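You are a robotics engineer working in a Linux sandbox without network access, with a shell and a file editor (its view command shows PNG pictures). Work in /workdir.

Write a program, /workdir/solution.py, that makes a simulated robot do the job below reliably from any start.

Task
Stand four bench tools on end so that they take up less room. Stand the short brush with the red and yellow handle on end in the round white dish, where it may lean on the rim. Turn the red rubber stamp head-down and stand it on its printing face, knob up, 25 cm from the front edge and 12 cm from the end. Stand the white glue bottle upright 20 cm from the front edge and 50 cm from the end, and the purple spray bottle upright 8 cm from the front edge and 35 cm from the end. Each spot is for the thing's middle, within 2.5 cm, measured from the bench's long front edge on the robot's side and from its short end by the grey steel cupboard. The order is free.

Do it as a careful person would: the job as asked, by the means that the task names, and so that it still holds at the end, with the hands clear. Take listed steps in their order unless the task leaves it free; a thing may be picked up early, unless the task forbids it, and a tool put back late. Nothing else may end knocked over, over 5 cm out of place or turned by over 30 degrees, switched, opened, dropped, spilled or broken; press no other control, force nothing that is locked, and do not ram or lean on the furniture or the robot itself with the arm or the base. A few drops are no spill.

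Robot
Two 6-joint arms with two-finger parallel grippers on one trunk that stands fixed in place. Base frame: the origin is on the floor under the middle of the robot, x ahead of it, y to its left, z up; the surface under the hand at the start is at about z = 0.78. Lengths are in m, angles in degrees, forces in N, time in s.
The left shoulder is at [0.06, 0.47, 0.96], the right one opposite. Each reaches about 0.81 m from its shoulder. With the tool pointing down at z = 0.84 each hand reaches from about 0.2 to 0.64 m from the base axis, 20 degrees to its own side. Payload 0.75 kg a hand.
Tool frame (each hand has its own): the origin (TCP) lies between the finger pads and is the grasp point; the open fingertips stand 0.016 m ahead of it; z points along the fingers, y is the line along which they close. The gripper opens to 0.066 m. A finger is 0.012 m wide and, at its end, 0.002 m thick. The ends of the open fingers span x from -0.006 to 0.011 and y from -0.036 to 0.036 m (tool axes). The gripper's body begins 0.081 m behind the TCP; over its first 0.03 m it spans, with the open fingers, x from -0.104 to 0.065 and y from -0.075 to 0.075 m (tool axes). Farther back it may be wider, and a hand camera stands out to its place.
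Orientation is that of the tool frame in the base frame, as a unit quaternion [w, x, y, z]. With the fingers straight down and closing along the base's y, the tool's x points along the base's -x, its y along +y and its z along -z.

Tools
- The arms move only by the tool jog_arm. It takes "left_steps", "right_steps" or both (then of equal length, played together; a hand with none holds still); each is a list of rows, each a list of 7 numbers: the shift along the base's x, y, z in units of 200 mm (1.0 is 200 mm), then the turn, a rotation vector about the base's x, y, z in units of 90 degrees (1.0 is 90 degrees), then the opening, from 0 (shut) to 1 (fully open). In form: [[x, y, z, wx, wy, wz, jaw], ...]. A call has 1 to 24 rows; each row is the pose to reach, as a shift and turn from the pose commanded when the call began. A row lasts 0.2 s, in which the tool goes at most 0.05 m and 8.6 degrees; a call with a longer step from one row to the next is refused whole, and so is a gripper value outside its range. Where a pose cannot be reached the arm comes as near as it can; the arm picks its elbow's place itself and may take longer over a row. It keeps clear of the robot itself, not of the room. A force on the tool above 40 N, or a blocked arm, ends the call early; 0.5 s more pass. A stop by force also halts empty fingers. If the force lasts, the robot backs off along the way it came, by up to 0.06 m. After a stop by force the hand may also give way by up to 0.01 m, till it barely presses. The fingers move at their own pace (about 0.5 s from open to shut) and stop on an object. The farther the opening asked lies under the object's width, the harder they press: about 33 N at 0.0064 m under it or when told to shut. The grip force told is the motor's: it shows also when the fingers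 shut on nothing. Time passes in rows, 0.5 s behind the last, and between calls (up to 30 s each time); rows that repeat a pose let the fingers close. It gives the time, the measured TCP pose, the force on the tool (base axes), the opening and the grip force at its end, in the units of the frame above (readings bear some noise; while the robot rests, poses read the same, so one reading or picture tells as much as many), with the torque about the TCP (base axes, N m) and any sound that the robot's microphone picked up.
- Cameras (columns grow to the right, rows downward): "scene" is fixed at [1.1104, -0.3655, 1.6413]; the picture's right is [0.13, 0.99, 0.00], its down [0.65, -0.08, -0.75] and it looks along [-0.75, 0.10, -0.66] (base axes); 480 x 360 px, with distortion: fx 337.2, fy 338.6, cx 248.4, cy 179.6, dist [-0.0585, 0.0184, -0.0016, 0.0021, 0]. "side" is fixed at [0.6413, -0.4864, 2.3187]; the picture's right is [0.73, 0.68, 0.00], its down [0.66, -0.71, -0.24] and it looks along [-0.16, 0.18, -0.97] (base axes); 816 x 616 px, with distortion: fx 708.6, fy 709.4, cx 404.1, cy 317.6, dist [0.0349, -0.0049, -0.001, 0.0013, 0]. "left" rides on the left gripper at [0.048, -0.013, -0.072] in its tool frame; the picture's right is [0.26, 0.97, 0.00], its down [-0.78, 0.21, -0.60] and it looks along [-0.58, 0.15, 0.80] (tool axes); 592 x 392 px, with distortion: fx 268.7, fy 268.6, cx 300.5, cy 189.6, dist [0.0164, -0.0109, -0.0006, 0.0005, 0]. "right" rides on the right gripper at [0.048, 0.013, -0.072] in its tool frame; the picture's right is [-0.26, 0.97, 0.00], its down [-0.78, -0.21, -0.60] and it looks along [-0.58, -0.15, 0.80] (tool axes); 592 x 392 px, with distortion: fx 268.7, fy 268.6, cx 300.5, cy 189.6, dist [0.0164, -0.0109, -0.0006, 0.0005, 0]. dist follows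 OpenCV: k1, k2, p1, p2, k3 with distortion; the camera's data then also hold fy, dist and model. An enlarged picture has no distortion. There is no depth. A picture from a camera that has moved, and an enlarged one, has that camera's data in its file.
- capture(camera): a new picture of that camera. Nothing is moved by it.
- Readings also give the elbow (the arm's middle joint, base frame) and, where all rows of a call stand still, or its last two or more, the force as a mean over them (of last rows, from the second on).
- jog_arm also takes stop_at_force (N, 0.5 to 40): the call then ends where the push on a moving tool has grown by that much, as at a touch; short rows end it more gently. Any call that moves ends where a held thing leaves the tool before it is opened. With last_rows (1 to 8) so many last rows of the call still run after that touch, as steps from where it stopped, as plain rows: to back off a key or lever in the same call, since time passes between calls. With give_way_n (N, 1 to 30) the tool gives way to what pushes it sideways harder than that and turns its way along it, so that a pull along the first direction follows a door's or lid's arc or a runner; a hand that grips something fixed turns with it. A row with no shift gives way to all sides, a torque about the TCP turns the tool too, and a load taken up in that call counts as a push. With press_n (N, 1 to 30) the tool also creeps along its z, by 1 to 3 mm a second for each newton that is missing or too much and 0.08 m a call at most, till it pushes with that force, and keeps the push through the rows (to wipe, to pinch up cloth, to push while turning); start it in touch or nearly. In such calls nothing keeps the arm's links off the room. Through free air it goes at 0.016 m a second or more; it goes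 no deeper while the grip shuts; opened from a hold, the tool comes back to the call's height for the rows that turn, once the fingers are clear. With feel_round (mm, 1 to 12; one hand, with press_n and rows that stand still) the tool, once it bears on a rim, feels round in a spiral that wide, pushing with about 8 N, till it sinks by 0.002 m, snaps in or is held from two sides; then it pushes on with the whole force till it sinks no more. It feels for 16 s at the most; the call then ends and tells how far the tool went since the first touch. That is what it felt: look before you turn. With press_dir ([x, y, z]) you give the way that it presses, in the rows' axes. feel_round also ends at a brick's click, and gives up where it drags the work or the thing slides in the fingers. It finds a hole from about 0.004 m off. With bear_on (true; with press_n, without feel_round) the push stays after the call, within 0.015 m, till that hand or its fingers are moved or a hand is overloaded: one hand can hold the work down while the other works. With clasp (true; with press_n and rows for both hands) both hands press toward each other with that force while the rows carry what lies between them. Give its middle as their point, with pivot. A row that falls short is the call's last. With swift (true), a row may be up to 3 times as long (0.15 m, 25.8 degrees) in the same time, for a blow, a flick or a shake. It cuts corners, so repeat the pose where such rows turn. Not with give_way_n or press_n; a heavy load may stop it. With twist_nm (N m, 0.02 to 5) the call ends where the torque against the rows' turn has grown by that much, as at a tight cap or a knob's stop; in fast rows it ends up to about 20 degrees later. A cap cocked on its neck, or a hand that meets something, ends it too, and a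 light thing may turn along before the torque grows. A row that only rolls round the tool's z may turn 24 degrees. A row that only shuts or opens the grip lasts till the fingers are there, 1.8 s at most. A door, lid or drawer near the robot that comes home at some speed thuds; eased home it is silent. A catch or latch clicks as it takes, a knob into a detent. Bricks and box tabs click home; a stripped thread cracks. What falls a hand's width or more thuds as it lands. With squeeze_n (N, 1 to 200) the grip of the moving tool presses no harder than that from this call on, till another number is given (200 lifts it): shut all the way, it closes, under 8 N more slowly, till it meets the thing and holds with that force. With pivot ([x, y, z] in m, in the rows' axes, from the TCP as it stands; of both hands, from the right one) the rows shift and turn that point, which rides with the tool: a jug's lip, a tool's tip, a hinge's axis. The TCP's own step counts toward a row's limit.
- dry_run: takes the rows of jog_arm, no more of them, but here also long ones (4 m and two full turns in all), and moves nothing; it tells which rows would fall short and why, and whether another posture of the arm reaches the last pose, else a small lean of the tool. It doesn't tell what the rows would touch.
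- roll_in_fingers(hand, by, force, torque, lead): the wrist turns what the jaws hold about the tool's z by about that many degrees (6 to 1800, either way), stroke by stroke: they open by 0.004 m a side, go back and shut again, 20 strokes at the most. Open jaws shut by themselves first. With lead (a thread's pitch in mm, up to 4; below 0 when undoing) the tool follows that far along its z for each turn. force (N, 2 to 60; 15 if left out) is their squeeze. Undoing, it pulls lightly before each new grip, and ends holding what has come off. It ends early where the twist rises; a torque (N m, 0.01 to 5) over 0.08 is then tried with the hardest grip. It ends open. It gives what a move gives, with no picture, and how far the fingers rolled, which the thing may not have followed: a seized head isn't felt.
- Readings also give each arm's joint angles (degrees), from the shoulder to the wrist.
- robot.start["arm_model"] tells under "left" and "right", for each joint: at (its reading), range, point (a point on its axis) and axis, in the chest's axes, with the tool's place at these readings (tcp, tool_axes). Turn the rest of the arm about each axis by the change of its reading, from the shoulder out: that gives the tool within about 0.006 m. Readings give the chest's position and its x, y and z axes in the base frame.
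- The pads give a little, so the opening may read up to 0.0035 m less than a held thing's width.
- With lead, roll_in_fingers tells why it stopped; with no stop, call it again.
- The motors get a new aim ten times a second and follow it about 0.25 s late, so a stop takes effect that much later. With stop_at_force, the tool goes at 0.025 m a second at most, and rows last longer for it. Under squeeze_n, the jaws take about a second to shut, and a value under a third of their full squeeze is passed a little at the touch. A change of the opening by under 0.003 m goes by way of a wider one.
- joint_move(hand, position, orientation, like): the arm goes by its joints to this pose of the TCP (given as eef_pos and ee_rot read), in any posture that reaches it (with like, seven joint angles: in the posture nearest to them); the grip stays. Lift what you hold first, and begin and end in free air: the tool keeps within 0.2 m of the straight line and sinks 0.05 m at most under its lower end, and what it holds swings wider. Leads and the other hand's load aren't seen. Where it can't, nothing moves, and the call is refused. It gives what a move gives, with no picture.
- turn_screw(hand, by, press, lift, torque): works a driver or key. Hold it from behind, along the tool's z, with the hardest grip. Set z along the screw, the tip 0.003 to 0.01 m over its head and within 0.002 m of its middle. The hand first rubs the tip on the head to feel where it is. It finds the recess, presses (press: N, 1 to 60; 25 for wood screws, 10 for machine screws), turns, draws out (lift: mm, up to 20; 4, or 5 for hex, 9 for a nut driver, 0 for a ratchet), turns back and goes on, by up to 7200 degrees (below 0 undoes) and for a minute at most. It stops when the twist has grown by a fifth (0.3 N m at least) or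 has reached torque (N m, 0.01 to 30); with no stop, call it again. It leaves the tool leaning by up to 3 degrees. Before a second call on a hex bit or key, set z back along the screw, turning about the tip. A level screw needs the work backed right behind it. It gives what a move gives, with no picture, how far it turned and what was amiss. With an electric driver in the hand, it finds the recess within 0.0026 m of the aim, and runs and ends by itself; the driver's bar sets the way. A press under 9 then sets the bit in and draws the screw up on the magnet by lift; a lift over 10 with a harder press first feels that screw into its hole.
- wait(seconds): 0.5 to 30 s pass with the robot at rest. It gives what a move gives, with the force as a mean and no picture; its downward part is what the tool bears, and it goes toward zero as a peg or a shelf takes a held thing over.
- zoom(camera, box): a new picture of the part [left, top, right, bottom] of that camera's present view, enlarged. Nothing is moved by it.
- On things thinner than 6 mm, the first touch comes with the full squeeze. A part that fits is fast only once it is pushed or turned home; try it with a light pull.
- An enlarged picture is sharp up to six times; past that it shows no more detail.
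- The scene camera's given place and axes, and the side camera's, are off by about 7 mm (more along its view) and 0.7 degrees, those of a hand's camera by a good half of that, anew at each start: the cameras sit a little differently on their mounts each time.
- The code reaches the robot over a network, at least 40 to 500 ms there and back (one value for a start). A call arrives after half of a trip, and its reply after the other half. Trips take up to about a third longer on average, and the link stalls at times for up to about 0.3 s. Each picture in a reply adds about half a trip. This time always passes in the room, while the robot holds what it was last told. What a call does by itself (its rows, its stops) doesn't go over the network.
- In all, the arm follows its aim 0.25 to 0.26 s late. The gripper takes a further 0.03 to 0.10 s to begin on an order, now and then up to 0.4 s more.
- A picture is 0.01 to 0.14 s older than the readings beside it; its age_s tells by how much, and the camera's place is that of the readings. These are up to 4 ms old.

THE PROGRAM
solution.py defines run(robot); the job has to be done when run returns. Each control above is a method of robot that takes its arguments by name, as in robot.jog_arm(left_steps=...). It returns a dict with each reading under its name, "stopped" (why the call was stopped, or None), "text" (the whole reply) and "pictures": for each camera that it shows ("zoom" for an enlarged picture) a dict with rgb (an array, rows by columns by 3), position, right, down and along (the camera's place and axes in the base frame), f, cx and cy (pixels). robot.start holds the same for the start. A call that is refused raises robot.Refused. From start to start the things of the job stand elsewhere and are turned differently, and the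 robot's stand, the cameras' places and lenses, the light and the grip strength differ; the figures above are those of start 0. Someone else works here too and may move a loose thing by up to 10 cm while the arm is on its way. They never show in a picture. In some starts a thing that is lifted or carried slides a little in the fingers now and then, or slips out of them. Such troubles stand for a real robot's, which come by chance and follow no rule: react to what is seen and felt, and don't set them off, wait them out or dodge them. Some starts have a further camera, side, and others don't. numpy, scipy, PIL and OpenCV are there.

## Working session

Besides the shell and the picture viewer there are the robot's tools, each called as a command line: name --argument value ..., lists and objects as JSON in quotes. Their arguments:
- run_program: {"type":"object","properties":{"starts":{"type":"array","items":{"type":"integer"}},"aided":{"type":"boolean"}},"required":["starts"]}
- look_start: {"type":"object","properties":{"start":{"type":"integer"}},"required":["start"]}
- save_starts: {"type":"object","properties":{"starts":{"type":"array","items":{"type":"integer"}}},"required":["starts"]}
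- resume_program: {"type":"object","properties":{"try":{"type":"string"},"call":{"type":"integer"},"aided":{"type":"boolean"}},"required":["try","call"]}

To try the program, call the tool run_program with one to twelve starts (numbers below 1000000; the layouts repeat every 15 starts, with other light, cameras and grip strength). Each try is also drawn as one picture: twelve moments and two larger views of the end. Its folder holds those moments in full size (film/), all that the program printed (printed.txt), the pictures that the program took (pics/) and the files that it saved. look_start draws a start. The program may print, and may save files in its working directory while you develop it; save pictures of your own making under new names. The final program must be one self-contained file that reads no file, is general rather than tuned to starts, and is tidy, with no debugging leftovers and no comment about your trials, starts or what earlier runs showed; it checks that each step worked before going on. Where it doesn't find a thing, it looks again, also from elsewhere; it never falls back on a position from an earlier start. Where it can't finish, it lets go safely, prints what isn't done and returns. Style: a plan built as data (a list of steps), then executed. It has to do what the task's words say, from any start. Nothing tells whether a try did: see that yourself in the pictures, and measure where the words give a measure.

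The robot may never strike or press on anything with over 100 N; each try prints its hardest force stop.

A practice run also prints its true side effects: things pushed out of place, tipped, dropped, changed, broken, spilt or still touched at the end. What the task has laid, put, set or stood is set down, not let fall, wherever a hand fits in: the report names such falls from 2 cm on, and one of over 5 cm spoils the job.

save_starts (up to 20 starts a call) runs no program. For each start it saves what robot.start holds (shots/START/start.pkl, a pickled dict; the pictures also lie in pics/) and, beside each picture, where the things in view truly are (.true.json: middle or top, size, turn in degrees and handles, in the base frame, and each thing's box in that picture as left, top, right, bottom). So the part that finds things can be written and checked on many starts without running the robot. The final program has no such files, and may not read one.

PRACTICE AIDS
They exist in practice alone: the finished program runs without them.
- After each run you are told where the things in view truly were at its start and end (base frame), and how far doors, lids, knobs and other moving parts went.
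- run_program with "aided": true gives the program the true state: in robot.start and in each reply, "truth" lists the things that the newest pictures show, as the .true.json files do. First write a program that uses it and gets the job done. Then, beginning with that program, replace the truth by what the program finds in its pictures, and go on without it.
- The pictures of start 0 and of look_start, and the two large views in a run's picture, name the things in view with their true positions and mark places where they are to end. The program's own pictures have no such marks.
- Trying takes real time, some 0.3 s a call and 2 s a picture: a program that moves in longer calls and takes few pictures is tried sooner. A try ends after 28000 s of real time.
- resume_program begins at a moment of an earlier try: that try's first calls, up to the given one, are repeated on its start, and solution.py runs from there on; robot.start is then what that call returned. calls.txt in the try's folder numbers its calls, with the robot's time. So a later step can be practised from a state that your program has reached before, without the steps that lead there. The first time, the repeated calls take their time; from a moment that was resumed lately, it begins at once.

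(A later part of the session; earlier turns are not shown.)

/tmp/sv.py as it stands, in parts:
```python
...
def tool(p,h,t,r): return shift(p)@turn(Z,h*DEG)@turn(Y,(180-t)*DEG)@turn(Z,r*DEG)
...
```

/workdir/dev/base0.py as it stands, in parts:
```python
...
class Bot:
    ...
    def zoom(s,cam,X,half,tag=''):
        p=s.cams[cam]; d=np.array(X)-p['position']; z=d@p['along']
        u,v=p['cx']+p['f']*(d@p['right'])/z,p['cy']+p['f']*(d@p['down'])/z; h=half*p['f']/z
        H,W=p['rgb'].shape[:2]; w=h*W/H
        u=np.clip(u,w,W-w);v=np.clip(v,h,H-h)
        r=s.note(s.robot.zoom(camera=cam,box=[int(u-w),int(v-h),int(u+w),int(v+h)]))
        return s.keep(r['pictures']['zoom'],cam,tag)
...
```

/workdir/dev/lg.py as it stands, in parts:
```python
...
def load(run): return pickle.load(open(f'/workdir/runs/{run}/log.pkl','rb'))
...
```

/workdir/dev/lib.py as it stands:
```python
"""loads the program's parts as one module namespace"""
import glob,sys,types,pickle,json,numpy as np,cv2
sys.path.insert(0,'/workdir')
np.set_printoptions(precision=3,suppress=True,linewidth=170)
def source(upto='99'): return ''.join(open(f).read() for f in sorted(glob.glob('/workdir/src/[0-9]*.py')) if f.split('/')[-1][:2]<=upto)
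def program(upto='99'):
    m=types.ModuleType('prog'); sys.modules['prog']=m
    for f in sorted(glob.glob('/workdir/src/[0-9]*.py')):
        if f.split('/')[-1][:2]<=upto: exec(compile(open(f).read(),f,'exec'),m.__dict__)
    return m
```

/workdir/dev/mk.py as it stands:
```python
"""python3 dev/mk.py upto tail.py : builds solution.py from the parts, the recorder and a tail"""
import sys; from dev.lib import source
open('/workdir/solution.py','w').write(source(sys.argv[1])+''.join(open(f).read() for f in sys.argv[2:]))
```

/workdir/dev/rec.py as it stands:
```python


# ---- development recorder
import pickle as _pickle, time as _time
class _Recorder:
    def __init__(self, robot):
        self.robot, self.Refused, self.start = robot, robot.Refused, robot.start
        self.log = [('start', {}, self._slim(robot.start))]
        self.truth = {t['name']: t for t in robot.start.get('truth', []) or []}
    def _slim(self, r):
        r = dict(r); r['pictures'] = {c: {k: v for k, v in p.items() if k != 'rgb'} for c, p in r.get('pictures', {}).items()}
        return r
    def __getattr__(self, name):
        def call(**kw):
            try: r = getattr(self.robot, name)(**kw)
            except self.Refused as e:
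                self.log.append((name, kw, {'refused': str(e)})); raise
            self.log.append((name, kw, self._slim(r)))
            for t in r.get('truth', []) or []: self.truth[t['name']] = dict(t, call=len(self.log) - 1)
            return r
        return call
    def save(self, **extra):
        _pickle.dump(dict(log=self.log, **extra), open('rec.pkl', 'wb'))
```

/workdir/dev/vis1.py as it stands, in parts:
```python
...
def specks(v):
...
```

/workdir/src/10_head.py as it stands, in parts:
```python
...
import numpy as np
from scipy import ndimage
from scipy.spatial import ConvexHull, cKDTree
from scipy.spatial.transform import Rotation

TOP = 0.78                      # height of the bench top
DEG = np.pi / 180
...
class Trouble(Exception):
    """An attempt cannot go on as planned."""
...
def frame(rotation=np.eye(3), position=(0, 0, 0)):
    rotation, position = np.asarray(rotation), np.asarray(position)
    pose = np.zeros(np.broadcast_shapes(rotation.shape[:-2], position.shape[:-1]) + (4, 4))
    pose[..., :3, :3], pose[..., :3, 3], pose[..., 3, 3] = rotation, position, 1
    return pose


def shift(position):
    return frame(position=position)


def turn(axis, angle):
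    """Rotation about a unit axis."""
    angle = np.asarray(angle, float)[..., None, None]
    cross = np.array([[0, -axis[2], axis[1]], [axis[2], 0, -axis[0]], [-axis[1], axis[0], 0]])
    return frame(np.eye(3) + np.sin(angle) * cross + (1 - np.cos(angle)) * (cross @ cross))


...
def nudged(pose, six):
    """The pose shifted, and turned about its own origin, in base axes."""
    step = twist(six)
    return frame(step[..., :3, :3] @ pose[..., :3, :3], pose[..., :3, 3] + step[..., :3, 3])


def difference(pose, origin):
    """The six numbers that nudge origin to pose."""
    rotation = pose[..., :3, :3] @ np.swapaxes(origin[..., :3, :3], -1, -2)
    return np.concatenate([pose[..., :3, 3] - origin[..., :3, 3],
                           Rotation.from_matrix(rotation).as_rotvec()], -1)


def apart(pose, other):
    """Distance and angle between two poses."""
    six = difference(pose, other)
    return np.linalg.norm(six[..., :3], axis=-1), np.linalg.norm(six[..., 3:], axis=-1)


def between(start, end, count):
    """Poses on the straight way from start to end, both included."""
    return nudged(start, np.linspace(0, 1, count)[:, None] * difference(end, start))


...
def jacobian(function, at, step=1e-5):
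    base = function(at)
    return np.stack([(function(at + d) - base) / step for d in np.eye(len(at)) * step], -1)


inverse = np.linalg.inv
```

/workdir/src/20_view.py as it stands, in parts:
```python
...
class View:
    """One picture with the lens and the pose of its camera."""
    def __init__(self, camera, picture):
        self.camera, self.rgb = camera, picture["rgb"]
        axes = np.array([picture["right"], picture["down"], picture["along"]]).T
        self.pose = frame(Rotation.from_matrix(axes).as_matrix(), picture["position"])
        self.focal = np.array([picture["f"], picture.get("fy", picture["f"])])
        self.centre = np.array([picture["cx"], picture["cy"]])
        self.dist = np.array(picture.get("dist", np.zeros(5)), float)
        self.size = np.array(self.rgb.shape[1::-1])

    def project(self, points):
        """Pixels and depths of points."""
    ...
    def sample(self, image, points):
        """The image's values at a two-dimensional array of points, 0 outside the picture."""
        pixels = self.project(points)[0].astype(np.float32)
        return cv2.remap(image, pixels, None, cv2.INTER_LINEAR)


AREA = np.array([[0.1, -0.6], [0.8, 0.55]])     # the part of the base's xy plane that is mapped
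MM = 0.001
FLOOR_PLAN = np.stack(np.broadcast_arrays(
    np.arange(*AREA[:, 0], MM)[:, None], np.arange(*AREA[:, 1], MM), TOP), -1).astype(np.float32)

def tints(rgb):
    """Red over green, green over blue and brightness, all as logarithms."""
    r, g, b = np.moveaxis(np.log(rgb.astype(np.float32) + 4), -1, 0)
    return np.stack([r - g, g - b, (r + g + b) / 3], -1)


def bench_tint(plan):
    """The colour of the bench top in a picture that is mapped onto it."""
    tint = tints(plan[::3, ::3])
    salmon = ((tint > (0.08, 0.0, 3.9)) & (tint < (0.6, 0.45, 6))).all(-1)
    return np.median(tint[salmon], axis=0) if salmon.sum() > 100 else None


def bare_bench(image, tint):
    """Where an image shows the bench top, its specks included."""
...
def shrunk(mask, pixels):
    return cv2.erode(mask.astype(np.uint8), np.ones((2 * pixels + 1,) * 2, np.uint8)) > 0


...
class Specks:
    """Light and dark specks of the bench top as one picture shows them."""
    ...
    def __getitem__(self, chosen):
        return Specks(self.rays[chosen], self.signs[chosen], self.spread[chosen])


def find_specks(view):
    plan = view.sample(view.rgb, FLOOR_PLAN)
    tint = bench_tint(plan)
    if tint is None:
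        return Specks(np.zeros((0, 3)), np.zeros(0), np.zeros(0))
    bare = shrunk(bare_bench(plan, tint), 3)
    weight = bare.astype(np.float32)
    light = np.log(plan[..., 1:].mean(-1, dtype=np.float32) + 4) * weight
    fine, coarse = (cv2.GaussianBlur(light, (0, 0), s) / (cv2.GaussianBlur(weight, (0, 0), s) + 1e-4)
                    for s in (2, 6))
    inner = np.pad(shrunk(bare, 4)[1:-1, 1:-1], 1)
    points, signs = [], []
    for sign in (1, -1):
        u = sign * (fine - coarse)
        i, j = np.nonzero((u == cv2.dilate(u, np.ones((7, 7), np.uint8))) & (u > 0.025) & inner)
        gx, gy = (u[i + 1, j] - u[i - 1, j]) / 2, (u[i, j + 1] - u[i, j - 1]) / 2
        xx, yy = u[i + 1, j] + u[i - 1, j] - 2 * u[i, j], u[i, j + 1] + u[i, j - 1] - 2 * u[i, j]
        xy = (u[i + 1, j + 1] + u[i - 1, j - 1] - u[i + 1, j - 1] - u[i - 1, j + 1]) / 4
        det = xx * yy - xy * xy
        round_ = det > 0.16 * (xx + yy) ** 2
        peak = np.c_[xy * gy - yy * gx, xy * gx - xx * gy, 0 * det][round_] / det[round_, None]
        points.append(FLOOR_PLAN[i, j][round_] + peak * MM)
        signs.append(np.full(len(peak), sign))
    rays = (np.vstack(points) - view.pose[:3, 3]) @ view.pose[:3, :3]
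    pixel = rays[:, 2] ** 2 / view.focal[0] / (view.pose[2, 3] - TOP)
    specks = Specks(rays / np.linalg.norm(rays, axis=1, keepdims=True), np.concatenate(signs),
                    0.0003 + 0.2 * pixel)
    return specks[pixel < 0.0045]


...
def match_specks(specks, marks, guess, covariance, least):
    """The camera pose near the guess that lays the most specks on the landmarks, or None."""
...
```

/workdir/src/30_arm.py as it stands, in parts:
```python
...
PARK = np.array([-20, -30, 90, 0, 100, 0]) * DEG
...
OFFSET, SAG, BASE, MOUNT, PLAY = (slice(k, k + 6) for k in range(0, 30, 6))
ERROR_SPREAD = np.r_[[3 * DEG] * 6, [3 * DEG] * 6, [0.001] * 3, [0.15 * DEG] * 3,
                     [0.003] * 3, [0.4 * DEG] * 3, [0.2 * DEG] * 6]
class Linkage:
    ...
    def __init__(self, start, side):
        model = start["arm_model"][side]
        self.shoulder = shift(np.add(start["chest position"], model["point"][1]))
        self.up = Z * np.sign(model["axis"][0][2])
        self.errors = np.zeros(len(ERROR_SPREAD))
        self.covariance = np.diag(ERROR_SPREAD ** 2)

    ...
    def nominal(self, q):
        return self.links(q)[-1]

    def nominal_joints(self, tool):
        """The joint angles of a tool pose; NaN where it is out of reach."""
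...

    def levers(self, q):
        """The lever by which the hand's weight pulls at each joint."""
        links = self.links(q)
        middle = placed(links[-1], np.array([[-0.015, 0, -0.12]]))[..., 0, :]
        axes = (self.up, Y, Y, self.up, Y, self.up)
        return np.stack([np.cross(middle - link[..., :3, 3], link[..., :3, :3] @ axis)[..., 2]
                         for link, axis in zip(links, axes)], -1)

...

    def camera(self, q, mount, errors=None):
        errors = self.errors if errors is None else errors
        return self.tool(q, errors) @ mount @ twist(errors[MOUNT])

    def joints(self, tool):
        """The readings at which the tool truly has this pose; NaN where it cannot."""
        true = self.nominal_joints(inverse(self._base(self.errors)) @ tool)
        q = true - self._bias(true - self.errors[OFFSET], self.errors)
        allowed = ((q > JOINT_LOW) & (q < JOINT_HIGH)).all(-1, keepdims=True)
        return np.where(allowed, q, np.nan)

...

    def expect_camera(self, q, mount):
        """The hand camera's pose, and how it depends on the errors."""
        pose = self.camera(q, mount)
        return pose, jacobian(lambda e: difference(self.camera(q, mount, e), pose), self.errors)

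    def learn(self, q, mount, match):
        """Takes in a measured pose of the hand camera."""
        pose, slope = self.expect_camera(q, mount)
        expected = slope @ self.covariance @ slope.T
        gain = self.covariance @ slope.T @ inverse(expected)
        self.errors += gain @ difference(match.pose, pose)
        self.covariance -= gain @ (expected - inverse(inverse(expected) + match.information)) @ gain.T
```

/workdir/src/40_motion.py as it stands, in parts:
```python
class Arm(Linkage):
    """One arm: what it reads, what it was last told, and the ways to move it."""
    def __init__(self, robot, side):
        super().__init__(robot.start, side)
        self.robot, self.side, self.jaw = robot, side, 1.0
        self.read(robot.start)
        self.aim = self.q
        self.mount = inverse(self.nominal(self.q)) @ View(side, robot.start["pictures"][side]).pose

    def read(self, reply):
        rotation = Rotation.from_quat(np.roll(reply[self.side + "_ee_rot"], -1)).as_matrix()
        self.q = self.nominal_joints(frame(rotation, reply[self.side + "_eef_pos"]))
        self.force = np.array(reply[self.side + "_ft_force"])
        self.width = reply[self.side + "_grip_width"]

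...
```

View /workdir/v/a.png

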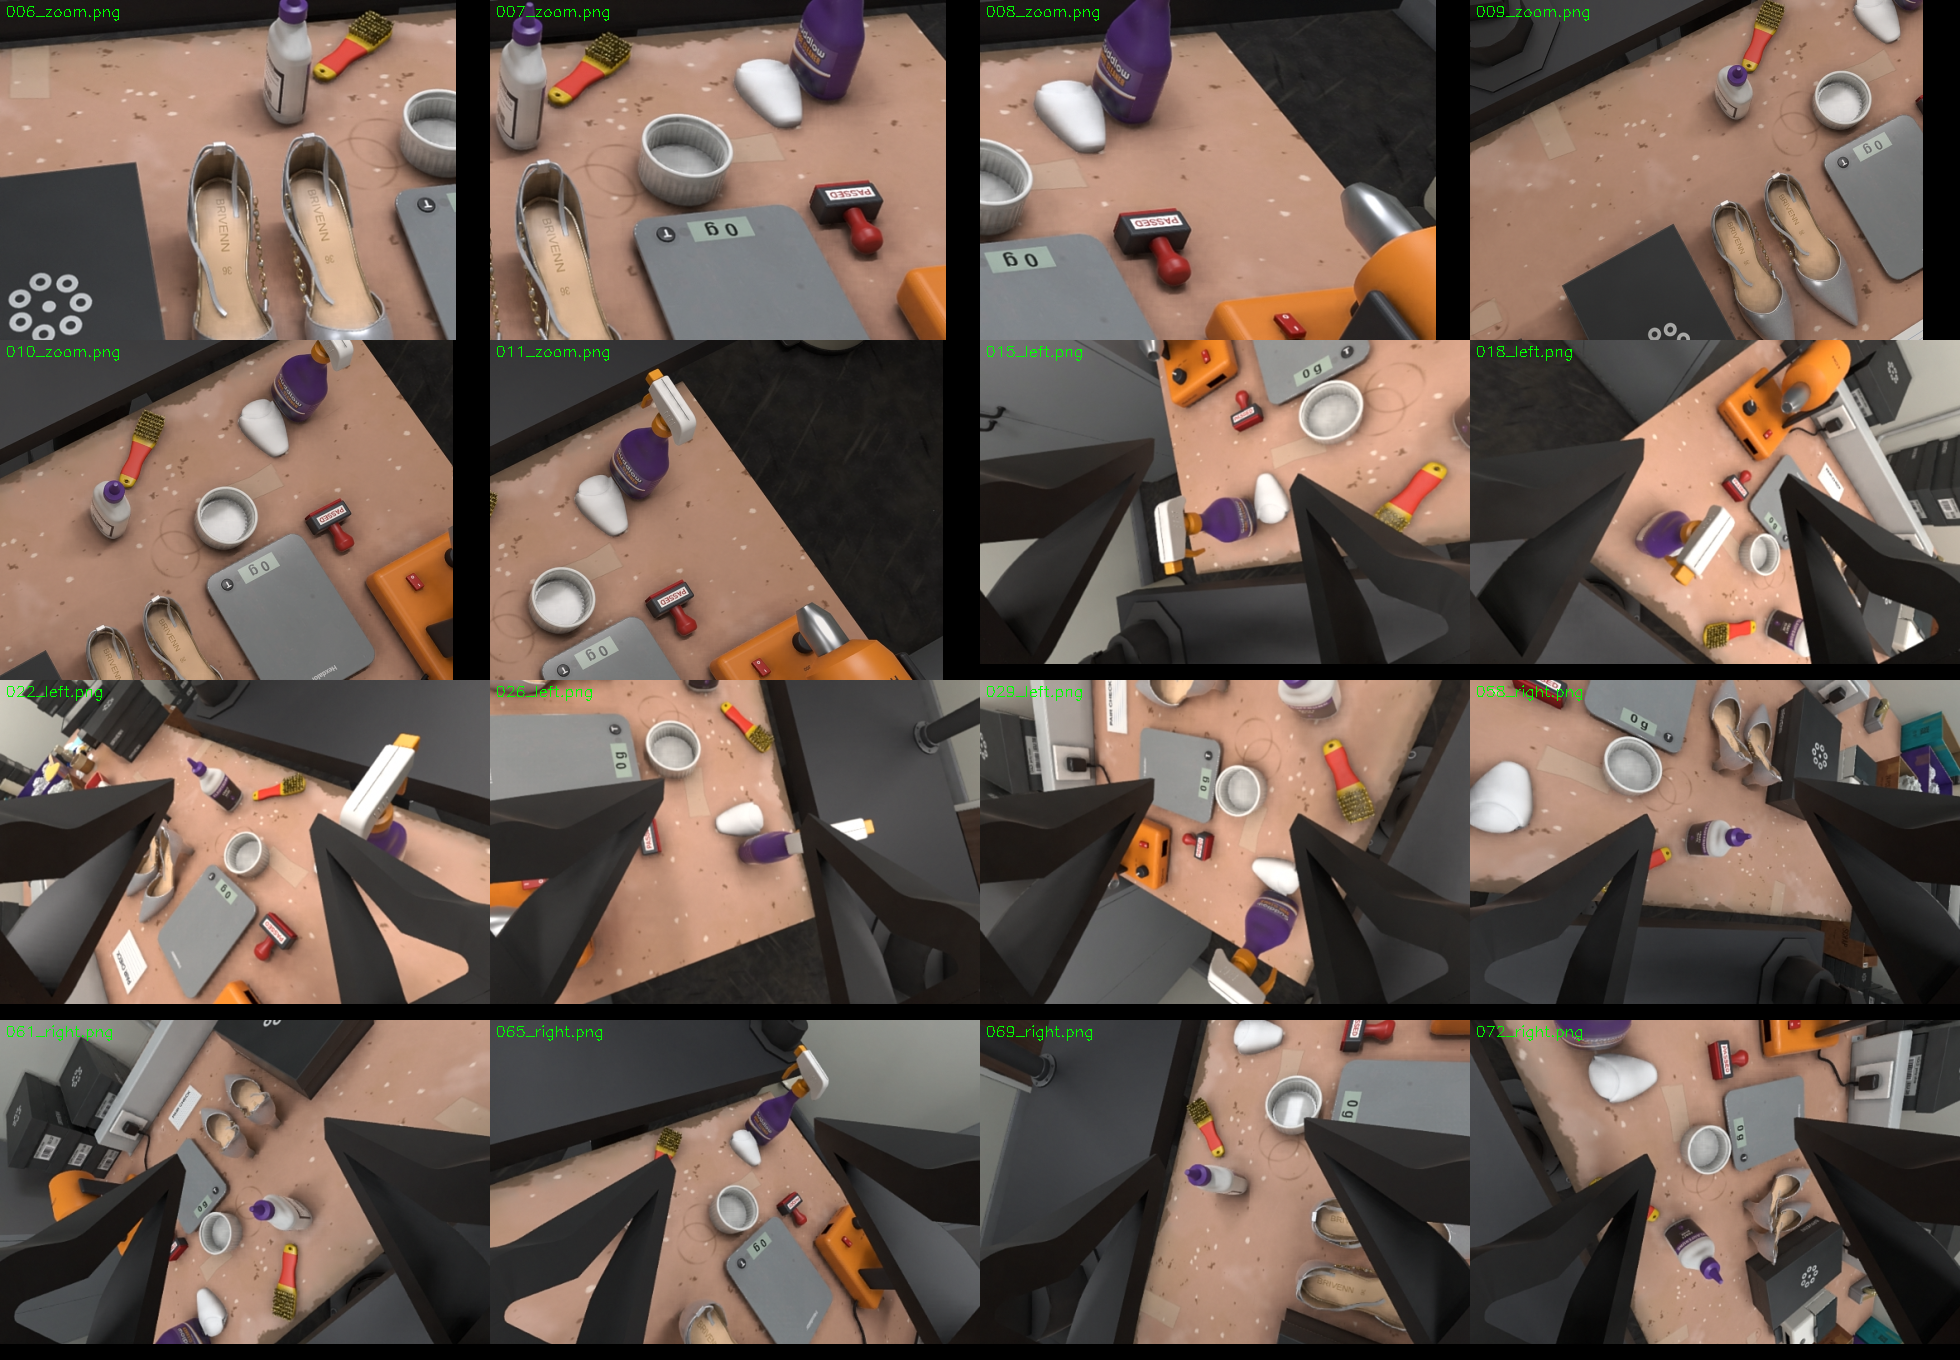

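```bash
cd /workdir; python3 - <<'E'
import re
s=open('src/20_view.py').read()
s=s.replace('''def bench_tint(plan):
    """The colour of the bench top in a picture that is mapped onto it."""
    tint = tints(plan[::3, ::3])
    salmon = ((tint > (0.08, 0.0, 3.9)) & (tint < (0.6, 0.45, 6))).all(-1)
    return np.median(tint[salmon], axis=0) if salmon.sum() > 100 else None
''','''def bench_tint(rgb):
    """The colour in which a picture shows the bench top."""
    tint = tints(rgb[::2, ::2])
    salmon = ((tint > (0.12, 0.02, 4.2)) & (tint < (0.55, 0.4, 6))).all(-1)
    return np.median(tint[salmon], axis=0) if salmon.sum() > 200 else BENCH_TINT
''')
s=s.replace('''        self.size = np.array(self.rgb.shape[1::-1])
''','''        self.size = np.array(self.rgb.shape[1::-1])
        self.tint = bench_tint(self.rgb)
''')
s=s.replace('''    tint = bench_tint(plan)
    if tint is None:
        return Specks(np.zeros((0, 3)), np.zeros(0), np.zeros(0))
    bare = shrunk(bare_bench(plan, tint), 3)
''','''    bare = shrunk(bare_bench(plan, view.tint), 3)
''')
s=s.replace('''MM = 0.001
''','''MM = 0.001
BENCH_TINT = np.array([0.28, 0.16, 5.0])
''')
s=s.replace('''        return Specks(self.rays[chosen], self.signs[chosen], self.spread[chosen])
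''','''        return Specks(self.rays[chosen], self.signs[chosen], self.spread[chosen])

    def joined(self, other, camera):
        """With the further specks of another picture from the same place."""
        new = other[cKDTree(self.marks(camera)).query(other.marks(camera))[0] > 0.003]
        return Specks(*(np.concatenate(pair) for pair in zip(vars(self).values(), vars(new).values())))
''')
open('src/20_view.py','w').write(s)
s=open('src/30_arm.py').read()
s=s.replace('''        self.errors = np.zeros(len(ERROR_SPREAD))
''','''        rotation = Rotation.from_quat(np.roll(start[side + "_ee_rot"], -1)).as_matrix()
        self.mount = inverse(frame(rotation, start[side + "_eef_pos"])) @ View(side, start["pictures"][side]).pose
        self.errors = np.zeros(len(ERROR_SPREAD))
''')
s=s.replace("def camera(self, q, mount, errors=None)","def camera(self, q, errors=None)").replace("@ mount @ twist","@ self.mount @ twist")
s=s.replace("def expect_camera(self, q, mount)","def expect_camera(self, q)").replace("self.camera(q, mount)","self.camera(q)").replace("self.camera(q, mount, e)","self.camera(q, e)")
s=s.replace("def learn(self, q, mount, match)","def learn(self, q, match)").replace("self.expect_camera(q, mount)","self.expect_camera(q)")
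open('src/30_arm.py','w').write(s)
s=open('src/40_motion.py').read()
s=s.replace('''        self.mount = inverse(self.nominal(self.q)) @ View(side, robot.start["pictures"][side]).pose
''','')
open('src/40_motion.py','w').write(s)
s=open('src/10_head.py').read()
s=s.replace("from scipy import ndimage\n","from scipy import ndimage\nfrom scipy.cluster.hierarchy import fclusterdata\n")
open('src/10_head.py','w').write(s)
E
cat > src/50_calibrate.py <<'E'


# -------------------------------------------------------------------------------- calibration

CAMERA_SPREAD = np.r_[[0.007] * 3, [0.7 * DEG] * 3]     # how far a fixed camera's given pose is off


@dataclass
class Station:
    """The pictures that one camera took from one place."""
    views: list
    arm: Linkage = None
    q: np.ndarray = None

    def __post_init__(self):
        self.given = self.pose = self.views[0].pose
        self.specks = find_specks(self.views[0])
        for view in self.views[1:]:
            self.specks = self.specks.joined(find_specks(view), self.given)


def link_up(stations):
    """Lays the specks of all stations on those of the first; returns the stations that fit."""
    marks, linked = stations[0].specks.marks(stations[0].pose), stations[:1]
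    first_error = np.diag(np.r_[[0.012] * 3, [0.7 * DEG] * 3] ** 2)
    for station in stations[1:] * 2:
        if any(station is other for other in linked):
            continue
        guess, covariance = station.given, np.diag(CAMERA_SPREAD ** 2)
        if station.arm:
            guess, slope = station.arm.expect_camera(station.q)
            covariance = slope @ station.arm.covariance @ slope.T
        match = match_specks(station.specks, marks, guess, covariance + first_error, least=12)
        if match:
            station.pose = match.pose
            linked.append(station)
            marks = np.vstack([marks, np.delete(station.specks.marks(match.pose), match.specks, 0)])
    return linked


def calibrate(stations, arms):
    """Finds the camera poses and arm errors with which all pictures show each speck in one place.

    Returns the stations that could be used, and the specks as landmarks.
    """
    stations = link_up(stations)
    shared = PLAY.start * len(arms)
    scale = np.concatenate([ERROR_SPREAD[:PLAY.start]] * len(arms)
                           + [ERROR_SPREAD[PLAY] if station.arm else CAMERA_SPREAD for station in stations])
    spread = np.concatenate([station.specks.spread / (station.pose[2, 3] - TOP) for station in stations])
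    counts = [len(station.specks.signs) for station in stations]

    def cameras(x):
        errors = dict(zip(arms, np.split((x * scale)[:shared], len(arms))))
        return [station.arm.camera(station.q, np.r_[errors[station.arm], own]) if station.arm
                else nudged(station.given, own)
                for station, own in zip(stations, (x * scale)[shared:].reshape(-1, 6))]

    def sightings(poses):
        return np.vstack([station.specks.marks(pose) for station, pose in zip(stations, poses)])

    def scatter(x):
        """The landmarks, and how far each sighting is off."""
        poses = cameras(x)
        points, noise = sightings(poses), spread * np.repeat([pose[2, 3] - TOP for pose in poses], counts)
        weight = trust / noise ** 2
        marks = np.stack([np.bincount(names, weight * p) / np.bincount(names, weight) for p in points.T], -1)
        return marks, (points - marks[names])[:, :2] / noise[:, None]

    x, poses = np.zeros(len(scale)), [station.pose for station in stations]
    for _ in range(2):
        names = fclusterdata(sightings(poses), 0.003, "distance", method="average") - 1
        trust = np.ones(len(names))
        for step in range(5):
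            if step > 1:
                trust = 1 / (1 + (scatter(x)[1] ** 2).sum(1) / 2)
            slope = (jacobian(lambda at: scatter(at)[1], x) * np.sqrt(trust)[:, None, None]).reshape(-1, len(x))
            miss = (scatter(x)[1] * np.sqrt(trust)[:, None]).ravel()
            covariance = inverse(slope.T @ slope + np.eye(len(x)))
            x -= covariance @ (slope.T @ miss + x)
        poses = cameras(x)
    for station, pose in zip(stations, poses):
        station.pose = pose
        for view in station.views:
            view.pose = pose
    for arm, own in zip(arms, np.split(np.arange(shared), len(arms))):
        arm.errors[:PLAY.start] = (x * scale)[own]
        arm.covariance[:PLAY.start, :PLAY.start] = (covariance * np.outer(scale, scale))[np.ix_(own, own)]
    return stations, scatter(x)[0][np.bincount(names) > 1]


def find_bench(views):
    """The frame in the bench's near corner: x runs from the front edge, -y from the short end."""
    rims = {0: [], 1: []}
    for view in views:
        plan = view.sample(view.rgb, FLOOR_PLAN)
        off = tints(cv2.GaussianBlur(plan, (0, 0), 1)) - view.tint
        top = (abs(off[..., 0]) < 0.16) & (abs(off[..., 1]) < 0.15) & (off[..., 2] > -0.65)
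        beyond = (off[..., 2] < -0.65) & plan.any(-1)
        for axis, outward in ((0, -1), (1, 1)):
            step = np.logical_and.reduce([np.roll(beyond if k > 0 else top, -k * outward, axis)
                                          for k in (-12, -6, -3, 0, 1, 3, 6, 12)])
            points = FLOOR_PLAN[step]
            # Seen from outside, the bench's side would pass for its top.
            rims[axis].append(points[(points - view.pose[:3, 3])[:, axis] * outward > 0.02, :2])
    best = None
    for yaw in np.arange(-20, 20, 0.2) * DEG:
        votes, corner = 0, np.zeros(3)
        for axis, points in rims.items():
            across = np.vstack(points) @ turn(Z, yaw)[:2, axis]
            tally, levels = np.histogram(across, 2000, (-1, 1))
            tally = ndimage.gaussian_filter1d(tally.astype(float), 1.5)
            votes, corner[axis] = votes + tally.max(), levels[tally.argmax()] + MM / 2
        if best is None or votes > best[0]:
            best = votes, turn(Z, yaw) @ shift(corner + TOP * Z)
    return best[1]
E
cat >> dev/lib.py <<'E'
def record(run):
    d=pickle.load(open(f'/workdir/runs/{run}/rec.pkl','rb'))
    for i,(name,kw,r) in enumerate(d['log']):
        for c,p in r.get('pictures',{}).items():
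            p['rgb']=cv2.imread(f'/workdir/runs/{run}/pics/{i:03d}_{c}.png')[:,:,::-1].copy()
    return d
class Still:
    def __init__(s,start): s.start=start
def truths(d):
    T={}
    for n,kw,r in d['log']:
        for t in r.get('truth') or []: T.setdefault(t['name'],t)
    return T
def survey(P,run,side=True):
    d=record(run); rob=Still(d['log'][0][2]); arms={s:P.Arm(rob,s) for s in ('left','right')}
    fixed={}; st=[]
    for n,kw,r in d['log']:
        if n=='zoom' and len(st)==0 and (side or kw['camera']!='side'): fixed.setdefault(kw['camera'],[]).append(P.View(kw['camera'],r['pictures']['zoom']))
        if n=='capture' and kw['camera'] in arms and len(st)<10:
            a=arms[kw['camera']]; a.read(r); st.append(P.Station([P.View(a.side,r['pictures'][a.side])],a,a.q))
    return d,arms,[P.Station(v) for v in fixed.values()]+st
E
cat > /tmp/c1.py <<'E'
from dev.lib import *
import time
P=program('50')
for run in sys.argv[1:]:
  for side in (True,False):
    t=time.time(); d,arms,st=survey(P,run,side); t1=time.time()
    used,marks=P.calibrate(st,list(arms.values())); t2=time.time()
    B=P.find_bench([v for s in used for v in s.views]); T=truths(d); e=np.array(T['bench end']['top'])+[-0.17,0.24,0]
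    print(run,side,len(used),'/',len(st),[len(s.specks.signs) for s in st],len(marks),'corner err',((B[:3,3]-e)*1e3)[:2].round(1),'yaw %.1f'%np.degrees(B[1,0]),'t %.1f %.1f %.1f'%(t1-t,t2-t1,time.time()-t2))
    if len(sys.argv)<5:
      for a in arms.values(): print('   ',(a.errors[:12]/P.DEG).round(1),(a.errors[18:21]*1e3).round(1),(np.sqrt(np.diag(a.covariance))[18:21]*1e3).round(1))
E
python3 /tmp/c1.py 009_start0 009_start1 009_start2
```

```text
[ WARN:0@0.352] global loadsave.cpp:275 findDecoder imread_('/workdir/runs/009_start0/pics/005_zoom.png'): can't open/read file: check file path/integrity
Traceback (most recent call last):
  File "/tmp/c1.py", line 6, in <module>
    t=time.time(); d,arms,st=survey(P,run,side); t1=time.time()
                             ~~~~~~^^^^^^^^^^^^
  File "/workdir/dev/lib.py", line 25, in survey
    d=record(run); rob=Still(d['log'][0][2]); arms={s:P.Arm(rob,s) for s in ('left','right')}
  File "/workdir/dev/lib.py", line 15, in record
    p['rgb']=cv2.imread(f'/workdir/runs/{run}/pics/{i:03d}_{c}.png')[:,:,::-1].copy()
             ~~~~~~~~~~~~~~~~~~~~~~~~~~~~~~~~~~~~~~~~~~~~~~~~~~~~~~~^^^^^^^^^^
TypeError: 'NoneType' object is not subscriptable
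```

```bash
cd /workdir; ls runs/009_start0/pics | head -12 | tr '\n' ' '; head -12 runs/009_start0/calls.txt | tr '\n' '|'; python3 - <<'E'
import pickle
d=pickle.load(open('/workdir/runs/009_start0/rec.pkl','rb'))
print([(i,e[0],list(e[2].get('pictures',{}))) for i,e in enumerate(d['log'][:16])])
E
```

```text
000_left.json 000_left.png 000_right.json 000_right.png 000_scene.json 000_scene.png 000_side.json 000_side.png 006_zoom.json 006_zoom.png 007_zoom.json 007_zoom.png 1 1.4 s jog_arm|2 4.0 s jog_arm|3 5.5 s jog_arm|4 7.7 s jog_arm|5 7.9 s zoom|6 8.1 s zoom|7 8.3 s zoom|8 8.5 s zoom|9 8.7 s zoom|10 8.9 s zoom|11 12.6 s jog_arm|12 16.5 s jog_arm|[(0, 'start', ['scene', 'right', 'left', 'side']), (1, 'jog_arm', []), (2, 'jog_arm', []), (3, 'jog_arm', []), (4, 'jog_arm', []), (5, 'zoom', ['zoom']), (6, 'zoom', ['zoom']), (7, 'zoom', ['zoom']), (8, 'zoom', ['zoom']), (9, 'zoom', ['zoom']), (10, 'zoom', ['zoom']), (11, 'jog_arm', []), (12, 'jog_arm', []), (13, 'capture', ['left']), (14, 'jog_arm', []), (15, 'jog_arm', [])]
```

```bash
cd /workdir; sed -i "s/{i:03d}_{c}.png/{i+(i>0):03d}_{c}.png/" dev/lib.py; python3 /tmp/c1.py 009_start0 009_start1 009_start2
```

```text
[ WARN:0@0.423] global loadsave.cpp:275 findDecoder imread_('/workdir/runs/009_start0/pics/014_left.png'): can't open/read file: check file path/integrity
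Traceback (most recent call last):
  File "/tmp/c1.py", line 6, in <module>
    t=time.time(); d,arms,st=survey(P,run,side); t1=time.time()
                             ~~~~~~^^^^^^^^^^^^
  File "/workdir/dev/lib.py", line 25, in survey
    d=record(run); rob=Still(d['log'][0][2]); arms={s:P.Arm(rob,s) for s in ('left','right')}
  File "/workdir/dev/lib.py", line 15, in record
    p['rgb']=cv2.imread(f'/workdir/runs/{run}/pics/{i+(i>0):03d}_{c}.png')[:,:,::-1].copy()
             ~~~~~~~~~~~~~~~~~~~~~~~~~~~~~~~~~~~~~~~~~~~~~~~~~~~~~~~~~~~~~^^^^^^^^^^
TypeError: 'NoneType' object is not subscriptable
```

```bash
cd /workdir; python3 - <<'E'
s=open('dev/lib.py').read()
s=s.replace("    for i,(name,kw,r) in enumerate(d['log']):\n","    files=[f for f in sorted(glob.glob(f'/workdir/runs/{run}/pics/*.png'),key=lambda f:int(f.split('/')[-1].split('_')[0])) if '/000_' not in f]\n    for i,(name,kw,r) in enumerate(d['log']):\n")
s=s.replace("            p['rgb']=cv2.imread(f'/workdir/runs/{run}/pics/{i+(i>0):03d}_{c}.png')[:,:,::-1].copy()","            f=files.pop(0) if i else f'/workdir/runs/{run}/pics/000_{c}.png'; assert f.endswith(c+'.png'),(f,c)\n            p['rgb']=cv2.imread(f)[:,:,::-1].copy()")
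open('dev/lib.py','w').write(s)
E
python3 /tmp/c1.py 009_start0 009_start1 009_start2
```

```text
Traceback (most recent call last):
  File "/tmp/c1.py", line 6, in <module>
    t=time.time(); d,arms,st=survey(P,run,side); t1=time.time()
                             ~~~~~~^^^^^^^^^^^^
  File "/workdir/dev/lib.py", line 32, in survey
    a=arms[kw['camera']]; a.read(r); st.append(P.Station([P.View(a.side,r['pictures'][a.side])],a,a.q))
                          ~~~~~~^^^
  File "/workdir/src/40_motion.py", line 13, in read
    rotation = Rotation.from_quat(np.roll(reply[self.side + "_ee_rot"], -1)).as_matrix()
                                          ~~~~~^^^^^^^^^^^^^^^^^^^^^^^
KeyError: 'left_ee_rot'
```

```bash
cd /workdir; python3 - <<'E'
s=open('src/30_arm.py').read()
s=s.replace('''        rotation = Rotation.from_quat(np.roll(start[side + "_ee_rot"], -1)).as_matrix()
        self.mount = inverse(frame(rotation, start[side + "_eef_pos"])) @ View(side, start["pictures"][side]).pose
''','''        tool = frame(Rotation.from_matrix(np.transpose(model["tool_axes"])).as_matrix(), start[side + "_eef_pos"])
        self.mount = inverse(tool) @ View(side, start["pictures"][side]).pose
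''')
s=s.replace('''    def levers(self, q):''','''    def readings(self, view):
        """The joint angles at which a picture of the hand's camera was taken."""
        return self.nominal_joints(view.pose @ inverse(self.mount))

    def levers(self, q):''')
open('src/30_arm.py','w').write(s)
s=open('dev/lib.py').read()
s=s.replace("a=arms[kw['camera']]; a.read(r); st.append(P.Station([P.View(a.side,r['pictures'][a.side])],a,a.q))","a=arms[kw['camera']]; v=P.View(a.side,r['pictures'][a.side]); st.append(P.Station([v],a,a.readings(v)))")
open('dev/lib.py','w').write(s)
from dev.lib import *
P=program('50'); d=record('009_start0'); rob=Still(d['log'][0][2]); arms={s:P.Arm(rob,s) for s in ('left','right')}
print(arms['left'].mount)
for n,kw,r in d['log']:
    if n=='jog_arm': [a.read(r) for a in arms.values()]
    if n=='capture': a=arms[kw['camera']]; v=P.View(a.side,r['pictures'][a.side]); print((a.readings(v)-a.q)/P.DEG, P.difference(v.pose,a.nominal(a.q)@a.mount)[:3]*1e3)
E
python3 /tmp/c1.py 009_start0 009_start1 009_start2
```

```text
[[ 0.256 -0.775 -0.578  0.048]
 [ 0.967  0.204  0.153 -0.013]
 [-0.001 -0.598  0.802 -0.073]
 [ 0.     0.     0.     1.   ]]
[ 0.066  0.284 -0.369 -0.206  0.079 -0.258] [-0.29  -1.071 -0.415]
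[-0.126 -0.064  0.242 -0.153 -0.018  0.125] [ 0.407  0.917 -0.586]
[-0.031  0.012  0.113  0.22  -0.008  0.052] [ 0.153  0.082 -0.067]
[ 0.179 -0.049  0.018 -0.377 -0.139  0.436] [-0.198 -1.193 -0.574]
[ 0.137  0.284 -0.226 -0.249  0.055  0.112] [-0.512 -1.256 -1.249]
[-0.087 -0.619  0.926  0.041 -0.544  0.252] [ 0.627 -1.321  1.202]
[ 0.011 -0.356  0.54  -0.183 -0.061  0.184] [-0.276 -2.014 -0.808]
[-0.073  0.172 -0.338  0.348  0.249  0.293] [ 0.931 -0.294  1.218]
[-0.068  0.183 -0.204  0.183  0.122  0.001] [ 0.662 -0.234 -0.163]
[ 0.023  0.014  0.008 -0.24  -0.108 -0.038] [0.201 0.158 0.122]
009_start0 True 12 / 12 [203, 255, 86, 121, 165, 99, 132, 146, 181, 127, 128, 166] 289 corner err [5.2 0.4] yaw -0.6 t 2.8 19.8 1.6
    [ 1.5  1.1 -0.6 -3.5 -0.5 -2.6  0.  -0.7 -0.3 -0.8  0.2 -0.1] [ 2.4 -2.4 -0.5] [0.6 0.7 1.1]
    [-0.   0.9 -0.4 -1.7  2.1 -2.2  0.  -1.1 -0.1 -0.1  0.1 -0.2] [ 1.4 -1.5  1.5] [0.6 0.7 1. ]
009_start0 False 11 / 11 [203, 86, 121, 165, 99, 132, 146, 181, 127, 128, 166] 254 corner err [4.2 1.4] yaw -0.6 t 2.3 16.4 1.3
    [ 1.5  1.1 -0.6 -3.5 -0.5 -2.6  0.  -0.7 -0.3 -0.8  0.2 -0. ] [ 2.4 -2.4 -0.9] [0.6 0.7 1.2]
    [-0.   0.8 -0.3 -1.7  2.1 -2.2  0.  -1.  -0.2 -0.2  0.1 -0.2] [ 1.5 -1.5  1.2] [0.6 0.7 1.1]
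009_start1 True 12 / 12 [209, 270, 94, 101, 126, 104, 126, 149, 180, 122, 145, 178] 307 corner err [ 1.7 -2.2] yaw -0.2 t 2.8 18.9 1.6
    [ 0.3  0.2 -0.1 -0.4 -0.1 -0.3  0.  -0.6 -0.1  0.8  0.1  0. ] [ 2.4 -2.3 -2.3] [0.7 0.8 1.1]
    [ 0.3  0.4 -0.3 -2.   1.6  0.   0.  -0.3  0.4 -0.6  0.2  0. ] [-1.3 -0.8 -0.8] [0.6 0.7 1. ]
009_start1 False 11 / 11 [209, 94, 101, 126, 104, 126, 149, 180, 122, 145, 178] 264 corner err [ 1.7 -2.2] yaw -0.2 t 2.1 16.2 1.3
    [ 0.3  0.2 -0.1 -0.4 -0.  -0.3  0.  -0.5 -0.1  0.9  0.1  0.1] [ 2.3 -2.2 -2.9] [0.7 0.8 1.2]
    [ 0.3  0.4 -0.2 -2.   1.6  0.   0.  -0.2  0.3 -0.6  0.2  0. ] [-1.2 -0.9 -1.2] [0.6 0.7 1.1]
009_start2 True 12 / 12 [259, 259, 87, 88, 106, 100, 111, 112, 150, 86, 123, 119] 278 corner err [0.6 1.3] yaw 0.8 t 2.7 18.5 1.7
    [-0.2  0.7 -0.3 -1.5  1.3  2.6  0.  -0.6 -0.   0.6  0.2 -0.2] [ 0.3  2.8 -2.3] [0.7 0.8 1.2]
    [ 0.7 -0.3 -0.1  0.3 -2.7  2.   0.   0.5  0.3  1.4 -0.1  0.2] [-0.6  0.2 -5.2] [0.6 0.7 1.1]
009_start2 False 11 / 11 [259, 87, 88, 106, 100, 111, 112, 150, 86, 123, 119] 237 corner err [0.6 1.3] yaw 0.8 t 2.2 14.7 1.2
    [-0.2  0.7 -0.3 -1.5  1.3  2.5  0.  -0.6 -0.1  0.4  0.3 -0.2] [ 0.3  2.7 -2.2] [0.7 0.8 1.3]
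    [ 0.7 -0.4 -0.2  0.3 -2.8  2.   0.   0.5  0.4  1.6 -0.1  0.2] [-0.6  0.2 -5.1] [0.6 0.7 1.2]
```

```bash
cd /workdir; cat > src/40_motion.py <<'E'


# The joints are soft: each trails its aim by its friction, and droops under the hand's weight.
FRICTION = np.array([0.2, 0.95, 0.4, 0.3, 0.3, 0.2]) * DEG
DROOP = np.array([0, 3, 0.3, 5, 4.5, 0]) * DEG


class Arm(Linkage):
    """One arm: what it reads, what it was last told, and the ways to move it."""

    def __init__(self, robot, side):
        super().__init__(robot.start, side)
        self.robot, self.side, self.jaw = robot, side, 1.0
        self.read(robot.start)
        self.lead = np.zeros(6)         # by which the aims must lead further, as under a load
        self.aim = self.aim_for(self.q)

    def read(self, reply):
        rotation = Rotation.from_quat(np.roll(reply[self.side + "_ee_rot"], -1)).as_matrix()
        self.q = self.nominal_joints(frame(rotation, reply[self.side + "_eef_pos"]))
        self.force = np.array(reply[self.side + "_ft_force"])
        self.width = reply[self.side + "_grip_width"]

    @property
    def pose(self):
        return self.tool(self.q)

    def aim_for(self, q):
        return q + self.lead - DROOP * self.levers(q)

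    def send(self, aims, **options):
        """Plays joint aims, one a row."""
        for first in range(0, len(aims), 18):
            part = aims[first:first + 18]
            steps = difference(self.nominal(part), self.nominal(self.aim)) / np.repeat([0.2, 90 * DEG], 3)
            rows = [step + [self.jaw] for step in steps.tolist()]
            reply = self.robot.jog_arm(**{self.side + "_steps": rows}, **options)
            self.read(reply)
            self.aim = self.q if reply["stopped"] else part[-1]
            if reply["stopped"]:
                raise Trouble(reply["stopped"])

    def glide(self, path, pace=1.0, free=True):
        """Takes the joints gently through a path of readings; free says that nothing is touched."""
        path = np.vstack([self.q, path])
        push = FRICTION * np.clip(np.diff(path, axis=0) / (0.05 * DEG), -1, 1)
        corners = np.stack([self.aim_for(path[:-1]) + push, self.aim_for(path[1:]) + push], 1).reshape(-1, 6)
        fine = np.vstack([np.linspace(a, b, int(abs(b - a).max() / DEG) + 2)
                          for a, b in zip([self.aim, *corners], corners)])
        poses = self.nominal(fine)
        distance, angle = apart(poses[1:], poses[:-1])
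        rows = np.r_[0, np.cumsum(np.maximum(distance / 0.045, angle / (8 * DEG)))] / pace
        eased = rows[-1] * np.sin(np.linspace(0, np.pi / 2, int(rows[-1] * np.pi / 2) + 2)[1:]) ** 2
        self.send(np.stack([np.interp([*eased, rows[-1]], rows, joint) for joint in fine.T], -1))
        if free:
            lag = self.aim - self.aim_for(self.q)
            slid = (abs(self.q - path[0]) > 0.15 * DEG) & (abs(push[-1]) == FRICTION)
            self.lead += np.where(slid, lag - push[-1], lag - np.clip(lag, -FRICTION, FRICTION))

    def line(self, start, end):
        """The readings along a straight way of the tool."""
        distance, angle = apart(end, start)
        return self.joints(between(start, end, int(max(distance / 0.015, angle / (4 * DEG))) + 2))

    def slide(self, pose, pace=0.4, free=True):
        """Moves the tool straight to a pose."""
        path = self.line(self.pose, pose)[1:]
        if np.isnan(path).any():
            raise Trouble("the pose is out of reach")
        self.glide(path, pace, free)

    def settle(self, pose, tries=3):
        """Brings the tool to a pose as exactly as it goes."""
        for _ in range(tries):
            distance, angle = apart(self.pose, pose)
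            if distance < 0.0012 and angle < 0.6 * DEG:
                break
            self.slide(pose)
E
cat > dev/x_survey.py <<'E'

SURVEY = np.array([[80, 35, 40, -50, 105, -155], [80, -20, 115, -55, 90, -55], [15, 20, 75, 65, 105, 30],
                   [20, 30, 50, 50, 105, 100], [75, 30, 45, -25, 80, 155]]) * DEG
def tiles(robot, cam):
    v = View(cam, robot.start['pictures'][cam])
    for y0, y1 in ((-0.45, -0.1), (-0.17, 0.17), (0.1, 0.45)):
        pts = np.array([[x, y, TOP] for x in (0.18, 0.62) for y in (y0, y1)])
        p = np.clip(v.project(pts)[0], 0, v.size)
        lo, hi = p.min(0), p.max(0)
        if (hi - lo).min() > 20: robot.zoom(camera=cam, box=[int(lo[0]), int(lo[1]), int(hi[0]), int(hi[1])])
def run(robot):
    robot = _Recorder(robot); lag = []
    arms = [Arm(robot, s) for s in ('left', 'right')]
    try:
        for a in arms:
            a.glide([a.q - np.array([0, 20, 0, 0, 0, 0]) * DEG, PARK])
        for cam in ('scene', 'side'):
            if cam in robot.start['pictures']: tiles(robot, cam)
        for a in arms:
            for q in SURVEY:
                a.glide([(a.q + q) / 2 - np.array([0, 8, 8, 0, 0, 0]) * DEG, q]); robot.capture(camera=a.side); lag.append(('far', difference(a.pose, a.tool(q))))
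            q = np.array([50, 15, 60, 20, 80, 30]) * DEG; a.glide([q]); T = a.tool(q); lag.append(('far', difference(a.pose, T)))
            for d in ([0, 0, 0], [0, 0, -.04], [0, 0, -.043], [0, 0, -.046], [0, 0, -.03], [0, 0, 0], [.003, 0, 0], [.003, .003, 0]):
                a.slide(shift(d) @ T); lag.append((str(d), difference(a.pose, shift(d) @ T)))
            a.glide([PARK])
    finally:
        robot.save(lag=lag)
E
python3 dev/mk.py 40 dev/rec.py dev/x_survey.py
```

```text
(no output)
```

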